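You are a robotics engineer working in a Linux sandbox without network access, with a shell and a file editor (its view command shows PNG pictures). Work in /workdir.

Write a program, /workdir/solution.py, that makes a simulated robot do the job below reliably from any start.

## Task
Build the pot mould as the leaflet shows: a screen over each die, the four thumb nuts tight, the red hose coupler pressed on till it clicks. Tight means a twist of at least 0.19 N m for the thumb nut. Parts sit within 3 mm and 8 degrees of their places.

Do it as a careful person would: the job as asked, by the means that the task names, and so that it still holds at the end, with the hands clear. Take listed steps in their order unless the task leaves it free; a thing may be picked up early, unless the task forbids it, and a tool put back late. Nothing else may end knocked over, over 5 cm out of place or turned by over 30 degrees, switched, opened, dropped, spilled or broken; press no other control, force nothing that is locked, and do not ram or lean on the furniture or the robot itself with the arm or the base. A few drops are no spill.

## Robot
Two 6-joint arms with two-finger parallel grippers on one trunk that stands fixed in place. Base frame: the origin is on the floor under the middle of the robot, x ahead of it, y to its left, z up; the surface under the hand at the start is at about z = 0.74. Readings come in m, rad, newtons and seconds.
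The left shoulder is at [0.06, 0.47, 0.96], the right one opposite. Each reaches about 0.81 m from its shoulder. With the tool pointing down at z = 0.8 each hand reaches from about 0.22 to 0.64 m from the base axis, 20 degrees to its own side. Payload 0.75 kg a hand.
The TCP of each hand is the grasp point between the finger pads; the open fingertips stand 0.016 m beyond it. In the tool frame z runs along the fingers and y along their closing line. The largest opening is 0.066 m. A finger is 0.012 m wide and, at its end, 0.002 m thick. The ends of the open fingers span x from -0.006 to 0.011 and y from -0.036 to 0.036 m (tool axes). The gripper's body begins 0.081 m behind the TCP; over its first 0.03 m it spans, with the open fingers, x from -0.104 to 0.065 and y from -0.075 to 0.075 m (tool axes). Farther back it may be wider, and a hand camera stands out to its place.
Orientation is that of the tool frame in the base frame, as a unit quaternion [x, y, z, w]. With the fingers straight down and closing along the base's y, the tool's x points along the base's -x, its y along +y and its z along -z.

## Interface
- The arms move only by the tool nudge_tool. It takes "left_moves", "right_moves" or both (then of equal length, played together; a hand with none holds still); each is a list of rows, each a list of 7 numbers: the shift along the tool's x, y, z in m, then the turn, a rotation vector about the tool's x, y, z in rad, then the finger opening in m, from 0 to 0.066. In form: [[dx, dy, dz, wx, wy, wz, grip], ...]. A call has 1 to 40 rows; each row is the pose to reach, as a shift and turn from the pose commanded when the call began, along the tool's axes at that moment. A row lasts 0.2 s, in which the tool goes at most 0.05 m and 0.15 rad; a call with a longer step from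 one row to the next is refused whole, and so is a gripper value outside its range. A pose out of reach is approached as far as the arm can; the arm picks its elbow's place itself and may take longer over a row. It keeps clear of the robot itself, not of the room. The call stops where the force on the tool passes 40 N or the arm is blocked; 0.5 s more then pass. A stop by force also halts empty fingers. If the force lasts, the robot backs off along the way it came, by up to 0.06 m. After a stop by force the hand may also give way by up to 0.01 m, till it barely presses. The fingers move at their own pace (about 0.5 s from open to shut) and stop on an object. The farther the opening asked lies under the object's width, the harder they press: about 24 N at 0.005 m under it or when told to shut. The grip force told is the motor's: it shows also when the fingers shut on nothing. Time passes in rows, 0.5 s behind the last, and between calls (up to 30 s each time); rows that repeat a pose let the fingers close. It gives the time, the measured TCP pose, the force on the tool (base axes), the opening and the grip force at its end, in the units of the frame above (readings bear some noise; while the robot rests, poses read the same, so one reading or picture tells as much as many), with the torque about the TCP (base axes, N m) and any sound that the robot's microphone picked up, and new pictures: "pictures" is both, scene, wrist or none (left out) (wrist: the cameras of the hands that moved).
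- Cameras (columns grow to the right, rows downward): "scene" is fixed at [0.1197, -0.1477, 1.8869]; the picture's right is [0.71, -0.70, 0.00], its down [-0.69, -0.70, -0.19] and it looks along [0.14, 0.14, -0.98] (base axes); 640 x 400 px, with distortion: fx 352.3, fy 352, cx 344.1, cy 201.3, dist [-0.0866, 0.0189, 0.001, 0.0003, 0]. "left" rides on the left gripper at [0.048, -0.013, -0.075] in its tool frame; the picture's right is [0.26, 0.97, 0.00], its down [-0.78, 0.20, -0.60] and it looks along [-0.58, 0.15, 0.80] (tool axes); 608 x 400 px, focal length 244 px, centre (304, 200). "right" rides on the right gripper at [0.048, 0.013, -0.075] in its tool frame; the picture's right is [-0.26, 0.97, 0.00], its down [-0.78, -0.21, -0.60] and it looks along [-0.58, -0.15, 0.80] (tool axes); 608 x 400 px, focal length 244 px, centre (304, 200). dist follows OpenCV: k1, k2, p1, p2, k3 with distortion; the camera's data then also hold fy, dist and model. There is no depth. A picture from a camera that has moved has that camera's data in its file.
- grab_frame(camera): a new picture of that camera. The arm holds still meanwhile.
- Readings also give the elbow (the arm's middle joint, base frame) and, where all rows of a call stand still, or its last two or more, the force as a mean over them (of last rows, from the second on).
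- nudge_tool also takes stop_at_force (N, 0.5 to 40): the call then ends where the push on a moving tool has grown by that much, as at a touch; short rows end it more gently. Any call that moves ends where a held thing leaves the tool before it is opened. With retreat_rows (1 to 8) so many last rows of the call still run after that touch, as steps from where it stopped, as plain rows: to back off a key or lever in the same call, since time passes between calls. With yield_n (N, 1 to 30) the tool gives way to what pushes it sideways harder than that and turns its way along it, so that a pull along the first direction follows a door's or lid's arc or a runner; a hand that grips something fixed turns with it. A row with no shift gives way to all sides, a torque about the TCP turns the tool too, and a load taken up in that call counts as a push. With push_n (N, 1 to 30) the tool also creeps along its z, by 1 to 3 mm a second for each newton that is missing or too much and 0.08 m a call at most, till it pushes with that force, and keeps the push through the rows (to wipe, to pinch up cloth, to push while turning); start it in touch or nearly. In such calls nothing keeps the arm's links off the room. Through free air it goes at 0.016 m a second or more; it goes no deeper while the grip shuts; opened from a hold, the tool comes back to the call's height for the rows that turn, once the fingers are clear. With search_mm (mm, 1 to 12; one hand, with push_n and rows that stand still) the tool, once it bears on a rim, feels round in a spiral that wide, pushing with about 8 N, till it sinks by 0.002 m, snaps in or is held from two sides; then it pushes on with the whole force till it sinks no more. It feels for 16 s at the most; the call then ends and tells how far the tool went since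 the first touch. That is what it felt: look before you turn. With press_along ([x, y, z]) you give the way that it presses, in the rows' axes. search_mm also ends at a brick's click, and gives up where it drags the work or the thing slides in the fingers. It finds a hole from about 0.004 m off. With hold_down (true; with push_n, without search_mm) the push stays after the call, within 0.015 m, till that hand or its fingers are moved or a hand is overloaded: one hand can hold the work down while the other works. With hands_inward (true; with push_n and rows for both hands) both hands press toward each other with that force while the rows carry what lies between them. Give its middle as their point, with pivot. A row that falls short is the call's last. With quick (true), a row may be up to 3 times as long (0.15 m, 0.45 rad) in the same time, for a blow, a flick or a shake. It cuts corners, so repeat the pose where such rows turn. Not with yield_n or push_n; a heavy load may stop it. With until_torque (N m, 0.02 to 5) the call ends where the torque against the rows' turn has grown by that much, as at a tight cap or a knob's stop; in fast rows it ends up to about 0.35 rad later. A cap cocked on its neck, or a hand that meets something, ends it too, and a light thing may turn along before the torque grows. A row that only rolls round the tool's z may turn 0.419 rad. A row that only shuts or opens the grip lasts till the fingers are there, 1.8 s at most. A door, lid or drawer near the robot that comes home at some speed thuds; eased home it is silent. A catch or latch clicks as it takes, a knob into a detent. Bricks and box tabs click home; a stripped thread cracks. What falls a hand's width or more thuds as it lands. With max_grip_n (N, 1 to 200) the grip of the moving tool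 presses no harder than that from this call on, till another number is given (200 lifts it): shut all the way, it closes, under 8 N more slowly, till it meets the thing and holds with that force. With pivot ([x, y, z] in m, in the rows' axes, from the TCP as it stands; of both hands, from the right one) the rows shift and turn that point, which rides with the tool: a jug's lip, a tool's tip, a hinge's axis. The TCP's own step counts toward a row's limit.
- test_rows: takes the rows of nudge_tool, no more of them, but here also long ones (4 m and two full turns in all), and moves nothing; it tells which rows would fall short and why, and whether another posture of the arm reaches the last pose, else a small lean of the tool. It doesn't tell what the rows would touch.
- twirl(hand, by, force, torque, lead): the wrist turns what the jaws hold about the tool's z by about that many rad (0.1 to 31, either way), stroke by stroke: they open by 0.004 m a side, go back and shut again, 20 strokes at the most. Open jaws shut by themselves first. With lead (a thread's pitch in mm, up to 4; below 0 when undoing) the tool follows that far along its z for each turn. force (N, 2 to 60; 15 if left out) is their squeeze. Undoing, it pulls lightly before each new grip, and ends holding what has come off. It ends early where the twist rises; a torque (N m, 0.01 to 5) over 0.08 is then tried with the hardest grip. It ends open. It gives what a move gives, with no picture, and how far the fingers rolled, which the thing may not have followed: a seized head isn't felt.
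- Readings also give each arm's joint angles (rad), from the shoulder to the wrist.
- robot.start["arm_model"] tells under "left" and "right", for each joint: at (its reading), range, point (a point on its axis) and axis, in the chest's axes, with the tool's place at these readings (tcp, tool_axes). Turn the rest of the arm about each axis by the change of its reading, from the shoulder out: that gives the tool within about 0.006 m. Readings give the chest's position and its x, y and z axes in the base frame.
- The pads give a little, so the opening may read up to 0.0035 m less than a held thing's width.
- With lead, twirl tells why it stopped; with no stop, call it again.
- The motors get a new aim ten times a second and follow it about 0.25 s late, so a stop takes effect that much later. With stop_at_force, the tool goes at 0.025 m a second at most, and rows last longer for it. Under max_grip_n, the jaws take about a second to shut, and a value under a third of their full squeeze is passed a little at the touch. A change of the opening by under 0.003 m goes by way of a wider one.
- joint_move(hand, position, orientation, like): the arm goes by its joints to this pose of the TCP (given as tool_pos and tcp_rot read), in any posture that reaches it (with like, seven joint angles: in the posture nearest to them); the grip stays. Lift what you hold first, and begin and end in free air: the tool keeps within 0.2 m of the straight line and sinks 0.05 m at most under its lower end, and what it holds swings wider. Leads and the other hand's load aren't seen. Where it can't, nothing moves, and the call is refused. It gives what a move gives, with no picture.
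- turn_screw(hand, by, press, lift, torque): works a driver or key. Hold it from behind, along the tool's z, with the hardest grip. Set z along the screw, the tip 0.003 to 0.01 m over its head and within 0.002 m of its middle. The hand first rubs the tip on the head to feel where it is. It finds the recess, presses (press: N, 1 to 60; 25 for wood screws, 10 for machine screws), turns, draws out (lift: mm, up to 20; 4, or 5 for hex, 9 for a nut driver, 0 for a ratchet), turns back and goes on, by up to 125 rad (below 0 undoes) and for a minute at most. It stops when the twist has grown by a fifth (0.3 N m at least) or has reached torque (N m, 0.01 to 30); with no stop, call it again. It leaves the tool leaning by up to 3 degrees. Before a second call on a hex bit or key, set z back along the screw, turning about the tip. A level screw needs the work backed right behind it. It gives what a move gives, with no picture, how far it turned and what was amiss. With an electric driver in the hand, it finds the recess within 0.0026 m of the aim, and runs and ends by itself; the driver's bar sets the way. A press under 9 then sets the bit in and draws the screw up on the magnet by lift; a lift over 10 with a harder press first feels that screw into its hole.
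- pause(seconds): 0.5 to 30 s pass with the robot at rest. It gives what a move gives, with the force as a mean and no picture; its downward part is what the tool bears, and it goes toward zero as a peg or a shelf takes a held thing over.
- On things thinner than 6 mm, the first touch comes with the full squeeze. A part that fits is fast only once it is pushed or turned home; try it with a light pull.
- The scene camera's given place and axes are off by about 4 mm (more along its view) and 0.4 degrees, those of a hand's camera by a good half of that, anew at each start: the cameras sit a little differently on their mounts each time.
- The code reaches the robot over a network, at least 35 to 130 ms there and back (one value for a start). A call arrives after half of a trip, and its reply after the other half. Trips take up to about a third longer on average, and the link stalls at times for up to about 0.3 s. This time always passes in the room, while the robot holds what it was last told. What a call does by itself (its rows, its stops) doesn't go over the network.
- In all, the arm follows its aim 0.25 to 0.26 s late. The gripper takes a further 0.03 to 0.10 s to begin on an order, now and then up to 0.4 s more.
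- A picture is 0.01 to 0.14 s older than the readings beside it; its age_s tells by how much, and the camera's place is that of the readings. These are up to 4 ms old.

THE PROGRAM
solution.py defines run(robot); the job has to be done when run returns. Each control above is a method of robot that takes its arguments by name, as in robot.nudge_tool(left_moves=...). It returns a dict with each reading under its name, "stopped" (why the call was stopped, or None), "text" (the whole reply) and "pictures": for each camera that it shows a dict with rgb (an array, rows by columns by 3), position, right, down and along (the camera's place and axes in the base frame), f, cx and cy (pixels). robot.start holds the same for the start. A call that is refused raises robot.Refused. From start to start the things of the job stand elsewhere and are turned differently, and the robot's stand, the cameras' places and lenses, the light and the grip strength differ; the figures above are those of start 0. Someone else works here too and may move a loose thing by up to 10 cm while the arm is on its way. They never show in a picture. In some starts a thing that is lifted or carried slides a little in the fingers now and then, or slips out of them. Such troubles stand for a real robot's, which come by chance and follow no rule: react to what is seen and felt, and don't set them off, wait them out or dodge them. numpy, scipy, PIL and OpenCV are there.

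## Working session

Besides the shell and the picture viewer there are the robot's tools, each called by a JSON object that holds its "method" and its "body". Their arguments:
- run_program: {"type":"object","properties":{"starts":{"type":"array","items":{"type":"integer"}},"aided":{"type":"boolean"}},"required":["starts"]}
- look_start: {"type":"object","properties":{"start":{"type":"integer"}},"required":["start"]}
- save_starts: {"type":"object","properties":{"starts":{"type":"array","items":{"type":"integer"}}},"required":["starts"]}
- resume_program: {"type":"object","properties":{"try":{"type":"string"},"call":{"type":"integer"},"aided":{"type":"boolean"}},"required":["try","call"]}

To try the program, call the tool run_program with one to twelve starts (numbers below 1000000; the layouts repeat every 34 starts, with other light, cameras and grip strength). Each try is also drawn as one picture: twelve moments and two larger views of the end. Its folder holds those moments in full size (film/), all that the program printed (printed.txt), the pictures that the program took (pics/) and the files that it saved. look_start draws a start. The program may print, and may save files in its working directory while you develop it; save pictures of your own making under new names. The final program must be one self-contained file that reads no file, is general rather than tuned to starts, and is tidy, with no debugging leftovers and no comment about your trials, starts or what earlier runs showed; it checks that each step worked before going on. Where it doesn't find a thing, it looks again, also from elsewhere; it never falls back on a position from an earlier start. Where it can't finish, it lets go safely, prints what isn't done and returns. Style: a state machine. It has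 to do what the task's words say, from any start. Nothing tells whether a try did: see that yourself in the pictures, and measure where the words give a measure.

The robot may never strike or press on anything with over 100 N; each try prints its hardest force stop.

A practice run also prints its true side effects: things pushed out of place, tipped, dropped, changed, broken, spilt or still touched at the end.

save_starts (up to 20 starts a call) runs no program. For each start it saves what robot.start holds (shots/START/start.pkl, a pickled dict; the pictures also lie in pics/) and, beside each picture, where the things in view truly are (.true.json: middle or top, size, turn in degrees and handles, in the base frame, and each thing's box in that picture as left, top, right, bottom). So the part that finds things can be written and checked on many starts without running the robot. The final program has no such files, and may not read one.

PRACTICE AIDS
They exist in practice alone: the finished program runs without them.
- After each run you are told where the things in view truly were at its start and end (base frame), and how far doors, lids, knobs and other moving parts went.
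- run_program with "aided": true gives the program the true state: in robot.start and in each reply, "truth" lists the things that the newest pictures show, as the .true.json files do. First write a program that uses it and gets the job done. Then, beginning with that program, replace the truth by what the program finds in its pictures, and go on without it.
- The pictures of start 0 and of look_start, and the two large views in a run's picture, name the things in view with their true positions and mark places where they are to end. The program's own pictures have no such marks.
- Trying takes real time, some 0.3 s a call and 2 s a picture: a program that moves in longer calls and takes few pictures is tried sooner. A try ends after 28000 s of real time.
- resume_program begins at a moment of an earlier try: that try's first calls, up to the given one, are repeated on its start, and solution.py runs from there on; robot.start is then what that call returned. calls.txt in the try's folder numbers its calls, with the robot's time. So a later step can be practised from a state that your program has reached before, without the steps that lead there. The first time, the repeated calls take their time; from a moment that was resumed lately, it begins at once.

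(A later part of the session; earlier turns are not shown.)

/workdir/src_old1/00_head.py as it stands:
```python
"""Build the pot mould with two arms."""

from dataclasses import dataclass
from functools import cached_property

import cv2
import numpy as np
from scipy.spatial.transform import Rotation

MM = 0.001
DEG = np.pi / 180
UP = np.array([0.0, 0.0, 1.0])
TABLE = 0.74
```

```bash
cd /workdir && wc -l src/*.py dev/debug.py && cat src/90_job.py
```

```text
   17 src/00_head.py
  175 src/10_geom.py
  107 src/20_parts.py
  281 src/30_picture.py
  239 src/40_arm.py
  352 src/50_world.py
  279 src/60_plan.py
  439 src/90_job.py
   73 dev/debug.py
 1962 total
# ---------------------------------------------------------------------------------------------
# The job
# ---------------------------------------------------------------------------------------------

THREAD = 1.25 * MM / (2 * np.pi)    # how far a nut sinks per rad
TIGHT = 0.23                        # twist above that of a running nut, in N m
MOST_FAILURES = 8                   # for one slot


class State(Enum):
    SURVEY = auto()
    CHOOSE = auto()
    SEARCH = auto()
    LOCATE = auto()
    GRASP = auto()
    CARRY = auto()
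    ALIGN = auto()
    INSERT = auto()
    THREAD = auto()
    SCREW = auto()
    PRESS = auto()
    RELEASE = auto()
    RECOVER = auto()
    INSPECT = auto()
    GIVE_UP = auto()
    FINISH = auto()
    DONE = auto()


class Job:
    """The state machine. Each state is the method of the same name, which returns the next state."""

    def __init__(self, robot):
        self.robot = robot
        self.world = World(robot)
        self.steps = leaflet_steps()
        self.state = State.SURVEY
        self.arm = self.world.arms[0]
        self.slot = self.steps[0][0]    # the slot that is due
        self.plan = Plan()
        self.yaw = 0.0                  # of the hand when it sets the part down

    def run(self):
        while self.state is not State.DONE:
            log(self.state.name)
            checkpoint(self) if self.state in (State.CHOOSE, State.CARRY, State.RECOVER, State.SCREW) else None
            try:
                self.state = getattr(self, self.state.name.lower())()
            except (Trouble, self.robot.Refused) as trouble:
                print(f"{self.state.name.lower()}, {self.slot.kind.name}: {trouble}")
                log("TROUBLE", trouble)
                self.slot.failures += 1
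                after = State.RECOVER if self.slot.failures <= MOST_FAILURES else State.GIVE_UP
                self.state = {State.GIVE_UP: State.FINISH, State.FINISH: State.DONE}.get(self.state, after)
        left = [slot.kind.name for slot in self.open_slots()]
        print("Not done: " + ", ".join(left) if left else "The mould is built.")

    def open_slots(self):
        return [slot for step in self.steps for slot in step if not slot.filled]

    # Moves in free air

    def rise(self):
        """Lift the hand to cruising height, at first straight up."""
        arm = self.arm
        goal = Planner(self.world).aloft(arm, arm.tool)
        climb = goal[2, 3] - arm.tool[2, 3]
        if climb > 6 * MM:
            arm.go(*[shifted(arm.tool, z=share * min(climb, 0.04)) for share in (0.3, 0.6, 1)], goal, pace=0.4)

    def travel(self, tool):
        """Bring the hand over a pose, at cruising height or higher."""
        arm, planner = self.arm, Planner(self.world)
        self.rise()
        if not arm.synced:
            arm.sync()
        arm.trim, arm.parked = np.zeros(6), False
        arm.go(*planner.route(arm, planner.aloft(arm, tool)), pace=0.7 if arm.held else 1.0)

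    def park(self):
        arm = self.arm
        if not arm.parked:
            self.travel(arm.forward(np.array([arm.sign, -0.45, 1.9, 0, 1.6, 0])))
            arm.parked = True

    def use(self, arm):
        """Work with this arm, once the other one is out of the way."""
        if arm is not self.arm:
            self.park()
            self.arm = arm

    def overlook(self, place, turn=0, tilt=-15, height=0.14, arm=None):
        """Bring a hand's camera over a place, and give that arm."""
        self.use(arm or min(self.world.arms, key=lambda arm: norm(arm.shoulder - place) + 0.1 * arm.parked))
        self.rise()
        yaw = self.arm.heading(place) + turn * DEG
        self.arm.grip = WIDE
        self.travel(hand_pose(np.r_[place[:2], TABLE + height] - 0.04 * rot_z(yaw)[:, 0], yaw, tilt * DEG))
        return self.arm

    def viewpoints(self, places):
        """Yield cameras: over each of the places, then over the whole table."""
        for place in places:
            for turn in (0, 50, -50):
                yield self.overlook(place, turn)
        self.park()
        yield self.world.scene
        for sign, (x, y) in product((1, -1), ((0.35, 0.5), (0.6, 0.45), (0.62, 0.12), (0.42, 0.28), (0.3, 0.1))):
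            yield self.overlook(np.array([x, sign * y, TABLE]))

    # The held part

    def above(self, height, yaw=None):
        """The tool's pose that holds the part this far above its seat."""
        part, seat = self.arm.held, shifted(self.world.seat(self.plan.slot), z=height)
        turn = (self.yaw if yaw is None else yaw) - hand_angles(seat @ inverse(part.frame))[0]
        if part.kind.folds:
            turn -= wrap(turn, 2 * np.pi / part.kind.folds)
        return seat @ pose(rot=rot_z(turn)) @ inverse(part.frame)

    def offset(self):
        """Where the held part's foot is from its seat."""
        return (self.arm.tool @ self.arm.held.frame - self.world.seat(self.plan.slot))[:3, 3]

    def watch_held(self):
        """Make sure that the part is still in the hand, and see how it sits there."""
        if self.arm.opening < 5 * MM or not self.world.look(self.arm, self.arm.held):
            raise Trouble("it is not in the hand as it was")

    def wiggle(self, height, radius, press):
        """Press the part down lightly while leading it round a small circle."""
        tool, axis = self.above(height), pose(self.world.seat(self.plan.slot)[:3, 3])
        sway = min(0.7 * radius / self.arm.held.kind.radius, 3 * DEG)
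        circle = [axis @ pose(radius * rot_z(a)[:, 0], rot_z(sway * np.sin(3 * a))) @ inverse(axis) @ tool
                  for a in np.linspace(0, 2.5 * np.pi, 16 if radius else 0)]
        self.arm.go(*circle, tool, pace=0.1, press=press)
        log("  wiggle", radius, self.offset() * 1e3, st(self.arm))

    def let_go(self, frame):
        """Open the fingers a little; the part is believed to come to rest at `frame`."""
        arm, part = self.arm, self.arm.held
        arm.load = 0.0
        arm.held = None
        self.world.put(part, frame, held_spread(part.kind))
        arm.set_grip(release_opening(part.kind, arm.opening))

    def sits_right(self, part, slot):
        """Did the last picture show the part in the slot?"""
        seen = inverse(self.world.seat(slot)) @ part.frame
        turn = wrap(yaw_of(seen), 2 * np.pi / part.kind.folds) if part.kind.folds else 0
        log("  sits", part.kind.name, fmt(seen), "%.2f/%.2f" % (part.quality, part.share), truth(part.place, .01))
        return part.quality > Fit.GOOD and norm(seen[:3, 3]) < 3 * MM and max(abs(turn), lean_of(seen)) < 7 * DEG

    # States

    def survey(self):
        """Find the plate, the leaflet and the parts, and calibrate both arms on them."""
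        world = self.world
        for self.arm in world.arms:
            self.park()
        cameras = self.viewpoints([])
        while not world.plate:
            camera = next(cameras, None)
            if camera is None:
                print("The base plate is not to be seen.")
                return State.FINISH
            sighting = find_plate(camera.picture())
            log("plate", sighting.merit)
            if sighting.merit > 0.3:
                world.plate = world.add(sighting)
        world.leaflet = find_leaflet(world.scene.picture(), world.plate.frame)
        world.look(world.scene)
        for arm in world.arms[::-1]:
            mounted = False
            for turn, tilt, height in ((0, 10, 0.17), (-80, 0, 0.13), (0, 30, 0.12), (80, 0, 0.13), (150, -20, 0.13)):
                self.overlook(world.plate.place, turn, tilt, height, arm)
                mounted = mounted or arm.fit_mount()
                world.look(arm)
            log("calibrated", world.turn_doubt(arm) / DEG, arm.errors * 1e3)
            if world.turn_doubt(arm) > 0.3 * DEG:
                raise Trouble(f"the {arm.side} hand's camera does not find the plate")
        world.mark_table()
        return State.CHOOSE

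    def plan_for(self, part):
        due = part.kind is self.slot.kind
        slot = self.slot if due else next((slot for slot in self.open_slots() if slot.kind is part.kind), None)
        plan = Planner(self.world, part).plan(slot, due) if slot else Plan()
        return replace(plan, cost=plan.cost + part.failures)

    def shut_in_later(self, part):
        """Will the part be much harder to reach once the screens stand on the mould?"""
        screens = [slot for slot in self.open_slots() if slot.kind.family == "screen"]
        if not screens or part.kind is self.slot.kind or part.place[0] < self.world.plate.place[0]:
            return False
        later = cheapest(Planner(self.world, part, screens).own_takings).cost
        return later > 3 and later > cheapest(Planner(self.world, part).own_takings).cost + 1.5

    def choose(self):
        """Take the farthest open slot of the step that is due, and the part that gets there best."""
        world, slots = self.world, self.open_slots()
        if not slots:
            return State.INSPECT
        self.slot = max((slot for slot in slots if slot.kind is slots[0].kind),
                        key=lambda slot: min(norm(world.seat(slot)[:3, 3] - arm.shoulder) for arm in world.arms))
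        parts = [part for part in world.loose() if part.kind is self.slot.kind]
        for choice in (filter(self.shut_in_later, world.loose()), parts):
            self.plan = cheapest(map(self.plan_for, choice))
            if self.plan.arm:
                return State.LOCATE
        if not parts:
            return State.SEARCH
        world.look(self.overlook(parts[0].place), parts[0])
        raise Trouble("no arm can take it there")

    def search(self):
        """Look for the part that is due: where it was last seen, among its like, then everywhere."""
        world, kind = self.world, self.slot.kind
        places = [part.place for part in world.loose() if part.kind.family == kind.family]
        if world.missing(kind.family):
            places = [world.traces[kind.family]] if kind.family in world.traces else []
        for camera in self.viewpoints(places):
            world.look(camera)
            if any(part.kind is kind for part in world.loose()):
                return State.CHOOSE
        self.slot.failures += MOST_FAILURES // 2
        raise Trouble("it is not to be seen")

    def locate(self):
        """Look at the part from above, and plan anew with what is seen."""
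        plan, part = self.plan, self.plan.thing
        self.use(plan.arm)
        self.rise()
        self.arm.grip = WIDE
        self.travel(part.frame @ plan.grip.tool)
        if not self.world.look(self.arm, part):
            if part in self.world.things:
                self.world.forget(part, part.place)
            raise Trouble("it is not where it was")
        self.plan = self.plan_for(part)
        return State.GRASP if part.kind is plan.slot.kind and self.plan.arm is self.arm else State.CHOOSE

    def grasp(self):
        arm, world, part, grip = self.arm, self.world, self.plan.thing, self.plan.grip
        log("  plan", part.kind.name, fmt(part.frame), arm.side, "cost %.1f tilt %.0f" % (self.plan.cost, hand_angles(grip.tool)[1] / DEG), apply(grip.tool, PINCH) * 1e3, "to", fmt(self.plan.slot.frame), arm.solve(part.frame @ grip.tool))
        before = part.frame
        top = apply(part.frame, part.kind.shape.corners)[:, 2].max() - apply(part.frame @ grip.tool, PINCH)[2]
        arm.grip = grip.opening
        self.travel(part.frame @ grip.tool)
        arm.settle(shifted(part.frame @ grip.tool, z=top + 20 * MM), 2 * MM)
        if not world.look(arm, part) or part.kind is not self.plan.slot.kind or (
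                abs(between(before, part.frame)) > [8 * MM] * 3 + [8 * DEG] * 3).any():
            raise Trouble("it is not as it seemed from above")
        tool = part.frame @ grip.tool
        arm.settle(shifted(tool, z=top + 9 * MM), 1.2 * MM)
        arm.slide(tool, 0.15)
        if norm(arm.miss(tool)) > 5 * MM:
            raise Trouble("the fingers do not get round it")
        if norm(arm.miss(tool)) > 1.2 * MM:
            arm.learn(0.5)
            arm.settle(tool, 1 * MM, tries=2)
        arm.set_grip(0)
        log("  shut", arm.miss(tool) * 1e3, st(arm), truth(part.place))
        if not -7 * MM < arm.opening - grip.width < 7 * MM:
            raise Trouble("the fingers did not close on it")
        arm.held, arm.load = part, part.kind.weight
        world.put(part, inverse(arm.tool) @ part.frame, held_spread(part.kind) * (1, 1, 0.4, 1, 1, 1))
        self.rise()
        return State.CARRY

    def carry(self):
        """Bring the part over its slot, or to a free spot if it cannot go there as it is held."""
        arm, world, part = self.arm, self.world, self.arm.held
        self.watch_held()
        planner, slot = Planner(world, part), self.plan.slot
        cost, tool = planner.setting(arm, inverse(part.frame), arm.opening, slot)
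        if cost == np.inf:
            self.plan.slot = slot = planner.resting_slot(arm)
            cost, tool = planner.setting(arm, inverse(part.frame), arm.opening, slot)
        tool = world.seat(slot) @ tool
        self.yaw, tilt = hand_angles(tool)
        if part.kind is NUT and not slot.spare:
            stroke = planner.stroke(arm, apply(tool, PINCH), tilt, release_opening(NUT, arm.opening))
            self.yaw = stroke[len(stroke) // 6] if stroke else self.yaw
        log("  carry cost %.1f yaw %.0f tilt %.0f" % (cost, self.yaw / DEG, tilt / DEG), arm.solve(self.above(0)), st(arm))
        self.travel(self.above(0))
        return State.ALIGN

    def align(self):
        """Come down to just above the slot's mouth, watching the part and the plate together."""
        arm, slot = self.arm, self.plan.slot
        self.watch_held()
        for height in (slot.entry + 14 * MM, slot.mouth + 7 * MM):
            arm.settle(self.above(height), 1.5 * MM)
            if height < slot.mouth + 10 * MM or slot.entry > slot.mouth:
                self.watch_held()
        arm.settle(self.above(slot.mouth + 3.5 * MM), 0.6 * MM, tries=5)
        log("  over", self.offset() * 1e3, st(arm), truth(self.world.seat(slot)[:3, 3], .01))
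        arm.heard = ""
        return State.THREAD if slot.kind is NUT and not slot.spare else State.INSERT

    def insert(self):
        """Feel the part into the slot's mouth and down onto its seat."""
        slot = self.plan.slot
        if not slot.spare:
            for radius in np.array([0, 1.5, 2.5, 4]) * MM:
                self.wiggle(slot.mouth - 2 * MM, radius, 2.5)
                if self.offset()[2] < slot.mouth - 3 * MM and norm(self.offset()[:2]) < 6 * MM:
                    break
            else:
                raise Trouble("it does not go in")
            if slot.kind is COUPLER:
                return State.PRESS
        for radius in np.array([0, 1.5, 2.5]) * MM:
            self.wiggle(slot.drop, radius, 0 if slot.drop else 1.5 + radius / MM)
            if self.offset()[2] < 1.3 * slot.drop + 2 * MM or slot.spare:
                return State.RELEASE
        raise Trouble("it does not go down to its seat")

    def thread(self):
        """Start the nut on its stud with the grip that brought it, and try it with a light pull."""
        arm, slot = self.arm, self.plan.slot
        height = slot.mouth - 1.3 * MM
        for radius in (0, 1.5 * MM):
            self.wiggle(height, radius, 3)
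        stroke = Planner(self.world, arm.held).stroke(
            arm, apply(arm.tool, PINCH), hand_angles(arm.tool)[1], release_opening(NUT, arm.opening))
        yaws = [self.yaw] + [yaw for yaw in stroke if yaw < self.yaw]
        tools = [self.above(height - THREAD * (self.yaw - yaw), yaw) for yaw in yaws]
        arm.go(*tools, press=3)
        turned = self.offset()
        log("  turned", (self.yaw - yaws[-1]) / DEG, turned * 1e3, st(arm))
        arm.go(shifted(tools[-1], z=2 * MM), press=-3)
        log("  pulled", self.offset() * 1e3, st(arm))
        if self.offset()[2] > turned[2] + 3 * MM:
            raise Trouble("its thread has not caught")
        arm.go(tools[-1])
        self.let_go(shifted(self.world.seat(slot), z=turned[2]))
        self.plan.thing.slot = slot
        return State.SCREW

    def screw(self):
        """Turn the nut down, stroke by stroke, until it is on the bar and the twist has risen."""
        arm, world, nut, slot = self.arm, self.world, self.plan.thing, self.plan.slot
        planner, opening = Planner(world, nut), 0.04
        head = apply(world.seat(slot), (0, 0, 20 * MM))
        strokes = {tilt * DEG: planner.stroke(arm, head, tilt * DEG, opening) for tilt in (18, 26, 34, 42)}
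        tilt, yaws = max(strokes.items(), key=lambda item: min(len(item[1]), 20))
        twists = []
        for _ in range(60):
            world.belief.loosen(nut.block, np.array([0.2, 0.2, 1.0, 0, 0, 0]) * MM)
            world.look(arm)
            seat = world.seat(slot)[:3, 3]
            height = nut.place[2] - seat[2]
            log("  nut", (nut.place - seat) * 1e3, "%.2f" % nut.quality, truth(seat, .01))
            if nut.quality < 0.25:
                raise Trouble("it is no longer on its stud")
            if len(twists) > 3 and min(twists[-2:]) - np.median(twists[:-2]) > TIGHT:
                if height > 2.5 * MM:
                    raise Trouble("it has jammed")
                return State.RELEASE
            head = seat + (height + 19.5 * MM) * UP
            arm.slide(hand_pose(head, yaws[-1], tilt), 0.5)
            arm.go(*[hand_pose(head, yaw, tilt) for yaw in yaws[::-1]])
            if norm(arm.miss(hand_pose(head, yaws[0], tilt))) > 1.5 * MM:
                arm.settle(hand_pose(head, yaws[0], tilt), 1.2 * MM, tries=2)
            arm.set_grip(0)
            arm.go(*[hand_pose(head - THREAD * (yaws[0] - yaw) * UP, yaw, tilt) for yaw in yaws])
            twists.append(arm.moment[2])
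            log("  stroke", len(yaws), tilt / DEG, (apply(arm.tool, PINCH) - head) * 1e3, st(arm))
            arm.set_grip(opening)
            if height < 1.2 * MM and len(twists) * (yaws[0] - yaws[-1]) * THREAD > 14 * MM:
                return State.RELEASE
        raise Trouble("it does not get tight")

    def press(self):
        """Press the coupler down, harder and harder, until it clicks."""
        arm = self.arm
        for force in range(5, 33, 3):
            if "click" in arm.heard:
                return State.RELEASE
            self.wiggle(max(self.offset()[2] - 1 * MM, 0), 0, force)
        raise Trouble("it does not click")

    def release(self):
        """Let go, draw back, and check that the part sits right."""
        arm, world, part, slot = self.arm, self.world, self.plan.thing, self.plan.slot
        if arm.held:
            if not slot.drop:
                arm.go(self.above(self.offset()[2]), press=arm.load)
            self.let_go(world.seat(slot))
        arm.slide(shifted(arm.tool, z=0.035), 0.3)
        if slot.spare:
            world.put(part, world.seat(slot), standing_spread(part.kind, 3 * MM))
            world.look(arm)
            return State.CHOOSE
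        part.slot = slot
        for other in world.things:
            if other.slot:
                world.belief.loosen(other.block, standing_spread(other.kind, 0.2 * MM, 0.3 * DEG))
        world.look(arm)
        if not self.sits_right(part, slot):
            log("  DOUBT")
        slot.filled = True
        return State.CHOOSE

    def recover(self):
        """Get the hand free, and go on with the part or without it."""
        arm, part = self.arm, self.arm.held
        if self.plan.thing:
            self.plan.thing.failures += 1
        if part and arm.opening < 5 * MM:
            self.world.forget(part, apply(arm.tool, PINCH))
            arm.held, arm.load = None, 0.0
        if not arm.held and arm.grip == 0:
            arm.set_grip(arm.opening + 10 * MM)
        self.rise()
        if self.world.table is None:
            return State.SURVEY
        if not arm.held:
            return State.CHOOSE
        if part.failures % 3 == 0:
            self.plan.slot = Planner(self.world, part).resting_slot(arm)
        return State.CARRY

    def inspect(self):
        return State.FINISH

    def give_up(self):
        return State.FINISH

    def finish(self):
        self.park()
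        return State.DONE


def run(robot):
    robot = _Counted(robot)
    Job(robot).run()
```

```bash
cd /workdir && cat src/00_head.py src/10_geom.py src/20_parts.py
```

```text
"""Build the pot mould with two arms."""

from dataclasses import dataclass, replace
from enum import Enum, auto
from functools import cached_property
from itertools import groupby, product

import cv2
import numpy as np
from scipy.spatial.transform import Rotation

MM = 0.001
DEG = np.pi / 180
UP = np.array([0.0, 0.0, 1.0])
TABLE = 0.74


# ---------------------------------------------------------------------------------------------
# Poses
# ---------------------------------------------------------------------------------------------

def rot_y(a):
    c, s = np.cos(a), np.sin(a)
    return np.array([[c, 0, s], [0, 1, 0], [-s, 0, c]])


def rot_z(a):
    c, s = np.cos(a), np.sin(a)
    return np.array([[c, -s, 0], [s, c, 0], [0, 0, 1]])


def rot_of(vector):
    return cv2.Rodrigues(np.asarray(vector, float))[0]


def vec_of(rot):
    return Rotation.from_matrix(rot).as_rotvec()


def pose(place=(0, 0, 0), rot=None):
    out = np.eye(4)
    out[:3, 3] = place
    if rot is not None:
        out[:3, :3] = rot
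    return out


def inverse(frame):
    return pose(-frame[:3, :3].T @ frame[:3, 3], frame[:3, :3].T)


def apply(frame, points):
    return np.asarray(points) @ frame[:3, :3].T + frame[:3, 3]


def nudged(frame, step):
    """The frame shifted and turned by a 6-vector along its own axes."""
    return frame @ pose(step[:3], rot_of(step[3:]))


def between(first, second):
    """The 6-vector that nudges the first frame into the second."""
    delta = inverse(first) @ second
    return np.r_[delta[:3, 3], vec_of(delta[:3, :3])]


def shifted(frame, x=0.0, y=0.0, z=0.0):
    return pose((x, y, z)) @ frame


def yaw_of(frame):
    return np.arctan2(frame[1, 0] - frame[0, 1], frame[0, 0] + frame[1, 1])


def lean_of(frame):
    return np.arccos(np.clip(frame[2, 2], -1, 1))


def wrap(angle, period=2 * np.pi):
    return (angle + period / 2) % period - period / 2


def norm(vector):
    return float(np.linalg.norm(vector))


# ---------------------------------------------------------------------------------------------
# Shapes: convex solids whose edges are matched against pictures
# ---------------------------------------------------------------------------------------------

def disc(radius, x=0.0, y=0.0, sides=24):
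    a = (np.arange(sides) + 0.5) * 2 * np.pi / sides
    return np.c_[x + radius * np.cos(a), y + radius * np.sin(a)]


def box(half_x, half_y, corner=0.0, x=0.0, y=0.0):
    points = []
    for k, (sx, sy) in enumerate(((1, 1), (-1, 1), (-1, -1), (1, -1))):
        for a in (np.linspace(0, 1, 3 if corner else 1) + k) * np.pi / 2:
            points.append((x + sx * (half_x - corner) + corner * np.cos(a),
                           y + sy * (half_y - corner) + corner * np.sin(a)))
    return np.array(points)


class Solid:
    """A frustum between two outlines, with optional through holes. Arguments are in mm."""

    def __init__(self, z0, z1, bottom, top=None, holes=(), step=1.5):
        top = bottom if top is None else top
        self.samples = []
        lower, upper, normals = self.add_wall(z0, z1, bottom, top, step)
        for hole in holes:
            self.add_wall(z0, z1, hole[::-1], hole[::-1], step)
        self.samples = np.vstack(self.samples)
        self.corners = np.vstack([lower, upper])
        self.normals = np.vstack([normals, UP, -UP])
        self.offsets = np.r_[(normals * lower).sum(1), z1 * MM, -z0 * MM]
        self.middle = self.corners.mean(0)
        self.radius = np.linalg.norm(self.corners - self.middle, axis=1).max()
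        self.holes = []
        for hole in holes:
            side = np.roll(hole, -1, 0) - hole
            out = np.c_[side[:, 1], -side[:, 0]] / np.linalg.norm(side, axis=1)[:, None]
            self.holes.append((out, (out * hole).sum(1) * MM))

    def add_wall(self, z0, z1, bottom, top, step):
        """Sample a wall's edges as rows of: point, tangent, both face normals, length, sharpness."""
        lower = np.c_[bottom, np.full(len(bottom), z0)] * MM
        upper = np.c_[top, np.full(len(top), z1)] * MM
        normals = np.cross(np.roll(lower, -1, 0) - lower, upper - lower)
        normals /= np.linalg.norm(normals, axis=1)[:, None]
        for i, normal in enumerate(normals):
            j = (i + 1) % len(lower)
            for a, b, other in ((lower[i], lower[j], -UP), (upper[i], upper[j], UP),
                                (lower[i], upper[i], normals[i - 1])):
                length = norm(b - a)
                count = max(1, round(length / (step * MM)))
                points = a + np.outer((np.arange(count) + 0.5) / count, b - a)
                rest = np.r_[(b - a) / length, normal, other, length / count, normal @ other < 0.5]
                self.samples.append(np.c_[points, np.tile(rest, (count, 1))])
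        return lower, upper, normals

    def gaps(self, points):
        """How far each point lies outside, at least."""
        return (points @ self.normals.T - self.offsets).max(1)

    def hides(self, eye, points):
        """Which of the points this solid hides from the eye."""
        rays = points - eye
        to_middle = self.middle - eye
        along = rays @ to_middle / np.linalg.norm(rays, axis=1)
        near = np.flatnonzero(to_middle @ to_middle - along ** 2 < self.radius ** 2)
        hidden = np.zeros(len(points), bool)
        if len(near):
            rate = rays[near] @ self.normals.T + 1e-12
            t = (self.offsets - 0.2 * MM - self.normals @ eye) / rate
            enter = np.where(rate < 0, t, 0).max(1)
            leave = np.where(rate > 0, t, 1).min(1).clip(max=1)
            hit = enter < leave
            for out, offsets in self.holes:
                through = [((eye[:2] + rays[near, :2] * s[:, None]) @ out.T < offsets + 0.2 * MM).all(1)
                           for s in (enter, leave)]
                hit &= ~(through[0] & through[1])
            hidden[near] = hit
        return hidden


class Shape:
    """A rigid set of solids; its origin is the middle of its foot."""

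    def __init__(self, *solids):
        self.solids = solids
        self.samples = np.vstack([s.samples for s in solids])
        self.corners = np.vstack([s.corners for s in solids])

    def gaps(self, points):
        return np.min([s.gaps(points) for s in self.solids], axis=0)

    def hides(self, eye, points):
        return np.any([s.hides(eye, points) for s in self.solids], axis=0)

    def edges(self, eye):
        """The samples that show as edges from the eye, and which of them are outlines."""
        sight = eye - self.samples[:, :3]
        first = (sight * self.samples[:, 6:9]).sum(1) > 0
        second = (sight * self.samples[:, 9:12]).sum(1) > 0
        outline = first != second
        keep = np.flatnonzero(outline | (first & (self.samples[:, 13] > 0)))
        keep = keep[~self.hides(eye, self.samples[keep, :3])]
        return self.samples[keep], outline[keep]


# ---------------------------------------------------------------------------------------------
# The kit (sizes in mm)
# ---------------------------------------------------------------------------------------------

DECK, ROW, PITCH, STUD_Y, STUD_TOP = 32, 32, 60, 116, 53
NIPPLE_X, BLOCK_TOP, NIPPLE_TOP, PEG_TOP = 94, 23.3, 35, 41
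COLUMNS = (PITCH, 0, -PITCH)

PLATE = Shape(
    Solid(0, 31.1, box(67.1, 139.2), step=3),
    Solid(0, BLOCK_TOP, box(22.8, 31.6, x=88.8), step=3),
    Solid(0, 7.3, box(13.8, 163.9), step=2),
    Solid(BLOCK_TOP, NIPPLE_TOP, disc(6, NIPPLE_X, 0, 16)),
    *[Solid(31.1, PEG_TOP, disc(7.9, ROW, y)) for y in COLUMNS],
    *[Solid(31.1, PEG_TOP, box(7.7, 7.7, 0, -ROW, y)) for y in COLUMNS],
    *[Solid(31.1, STUD_TOP, disc(4, x, y, 16)) for x in (ROW, -ROW) for y in (STUD_Y, -STUD_Y)])

LEAFLET = Shape(Solid(4, 268, box(1, 209), box(1, 209, x=158), step=6))
LEAFLET_ROOM = Solid(0, 275, box(110, 214, x=105), box(28, 214, x=187))      # with its stand and a margin


def bar_shape(window):
    holes = [window + (0, y) for y in COLUMNS] + [disc(4.65, 0, y, 16) for y in (STUD_Y, -STUD_Y)]
    return Shape(Solid(0, 9.3, box(28.35, 128.9), holes=holes, step=2.5))


@dataclass(frozen=True, eq=False)
class Kind:
    name: str
    family: str
    colour: str
    folds: int          # how many turns about its axis look alike; 0 for a round part
    shape: Shape
    weight: float = 0.3

    @cached_property
    def height(self):
        return self.shape.corners[:, 2].max()

    @cached_property
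    def radius(self):
        return np.linalg.norm(self.shape.corners[:, :2], axis=1).max()


ROUND_DIE = Kind("round die", "die", "brass", 0, Shape(
    Solid(0, 32.6, disc(18.7, sides=40), disc(14, sides=40))), 1.6)
SQUARE_DIE = Kind("square die", "die", "brass", 4, Shape(
    Solid(0, 32.6, box(16.7, 16.7, 2.6), box(12.6, 12.6, 2.6))), 1.6)
ROUND_SCREEN = Kind("round screen", "screen", "steel", 0, Shape(
    Solid(0, 1.9, disc(26.1, sides=40)), Solid(1.9, 36.6, disc(21.4, sides=40), disc(15.9, sides=40))))
SQUARE_SCREEN = Kind("square screen", "screen", "steel", 4, Shape(
    Solid(0, 1.9, box(24.6, 24.6, 4.4)), Solid(1.9, 36.6, box(19.3, 19.3, 1.5), box(14.3, 14.3, 1.5))))
ROUND_BAR = Kind("round-hole bar", "bar", "blue", 2, bar_shape(disc(22.95, sides=40)), 3.2)
SQUARE_BAR = Kind("square-hole bar", "bar", "blue", 2, bar_shape(box(20.7, 20.7, 4.3)), 3.2)
NUT = Kind("thumb nut", "nut", "black", 0, Shape(Solid(0, 14.7, disc(8.65)), Solid(14.7, 26.8, disc(13.6))))
COUPLER = Kind("hose coupler", "coupler", "red", 0, Shape(
    Solid(0, 12.8, disc(11.9)), Solid(12.8, 26.1, disc(10.2)),
    Solid(26.1, 44.3, disc(5.8, sides=16), disc(5.3, sides=16), holes=[disc(3.6, sides=16)])))
BASE = Kind("base plate", "plate", "steel", 1, PLATE)

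KINDS = (ROUND_DIE, SQUARE_DIE, ROUND_SCREEN, SQUARE_SCREEN, ROUND_BAR, SQUARE_BAR, NUT, COUPLER)
COUNTS = {"bar": 2, "die": 6, "nut": 4, "coupler": 1, "screen": 6}

# One finger in the tool frame, y counted from its pad: its outline as the hand's camera sees it,
# and convex pieces that cover it.
FINGER_OUTLINE = np.array([[[16.95, 19.5, -25], [8.6, 2.25, 15.65]], [[6.5, 0.1, 15.6], [-0.9, 0, 15.4]],
                           [[-0.9, 0, 15.4], [-14.5, 3.7, -22.7]]]) * MM
FINGER_PIECES = [np.array(piece) * MM for piece in (
    [[8.6, 0, 15.7], [8.6, 2.3, 15.7], [-1, 0, 15.5], [-1, 2.3, 15.5], [24, 34, -59], [24, 7, -59],
     [-28, 7, -59], [-28, 34, -59]],
    [[x, y, z] for y in (7, 30) for x, z in ((14, -36), (22, -40), (25, -48), (22, -56), (15, -59),
                                             (15, -80), (-28, -80), (-28, -59))])]


def both_fingers(points, opening):
    return [(points + (0, opening / 2, 0)) * (1, side, 1) for side in (1, -1)]


@dataclass(eq=False)
class Slot:
    """A place for a part, in the plate's frame. A spare one is a free spot on the table."""
    kind: Kind
    frame: np.ndarray
    entry: float = 0.0      # how far above its seat the part can first touch something
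    mouth: float = 0.0      # how far above its seat the close fit begins
    drop: float = 0.0       # how far above its seat it is let go, where the fingers have no room below
    spare: bool = False
    filled: bool = False
    failures: int = 0


def leaflet_steps():
    """The slots, grouped and ordered as the leaflet has them."""
    def row(kind, x, ys, seat, entry, mouth, drop=0):
        heights = np.array([entry - seat, mouth - seat, drop]) * MM
        return [Slot(kind, pose(np.array([x, y, seat]) * MM), *heights) for y in ys]
    die_top, screen_top, flange, clamp = DECK + 34, DECK + 37, DECK + 1.5, DECK + 11.5
    return [row(ROUND_DIE, ROW, COLUMNS, DECK, PEG_TOP, PEG_TOP),
            row(SQUARE_DIE, -ROW, COLUMNS, DECK, PEG_TOP, PEG_TOP),
            row(ROUND_SCREEN, ROW, COLUMNS, DECK, die_top, die_top),
            row(SQUARE_SCREEN, -ROW, COLUMNS, DECK, die_top, die_top),
            row(ROUND_BAR, ROW, [0], flange, screen_top, STUD_TOP, 8),
            row(SQUARE_BAR, -ROW, [0], flange, screen_top, STUD_TOP, 8),
            [slot for x in (ROW, -ROW) for slot in row(NUT, x, (STUD_Y, -STUD_Y), clamp, STUD_TOP, STUD_TOP)],
            row(COUPLER, NIPPLE_X, [0], BLOCK_TOP, NIPPLE_TOP, NIPPLE_TOP)]
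```

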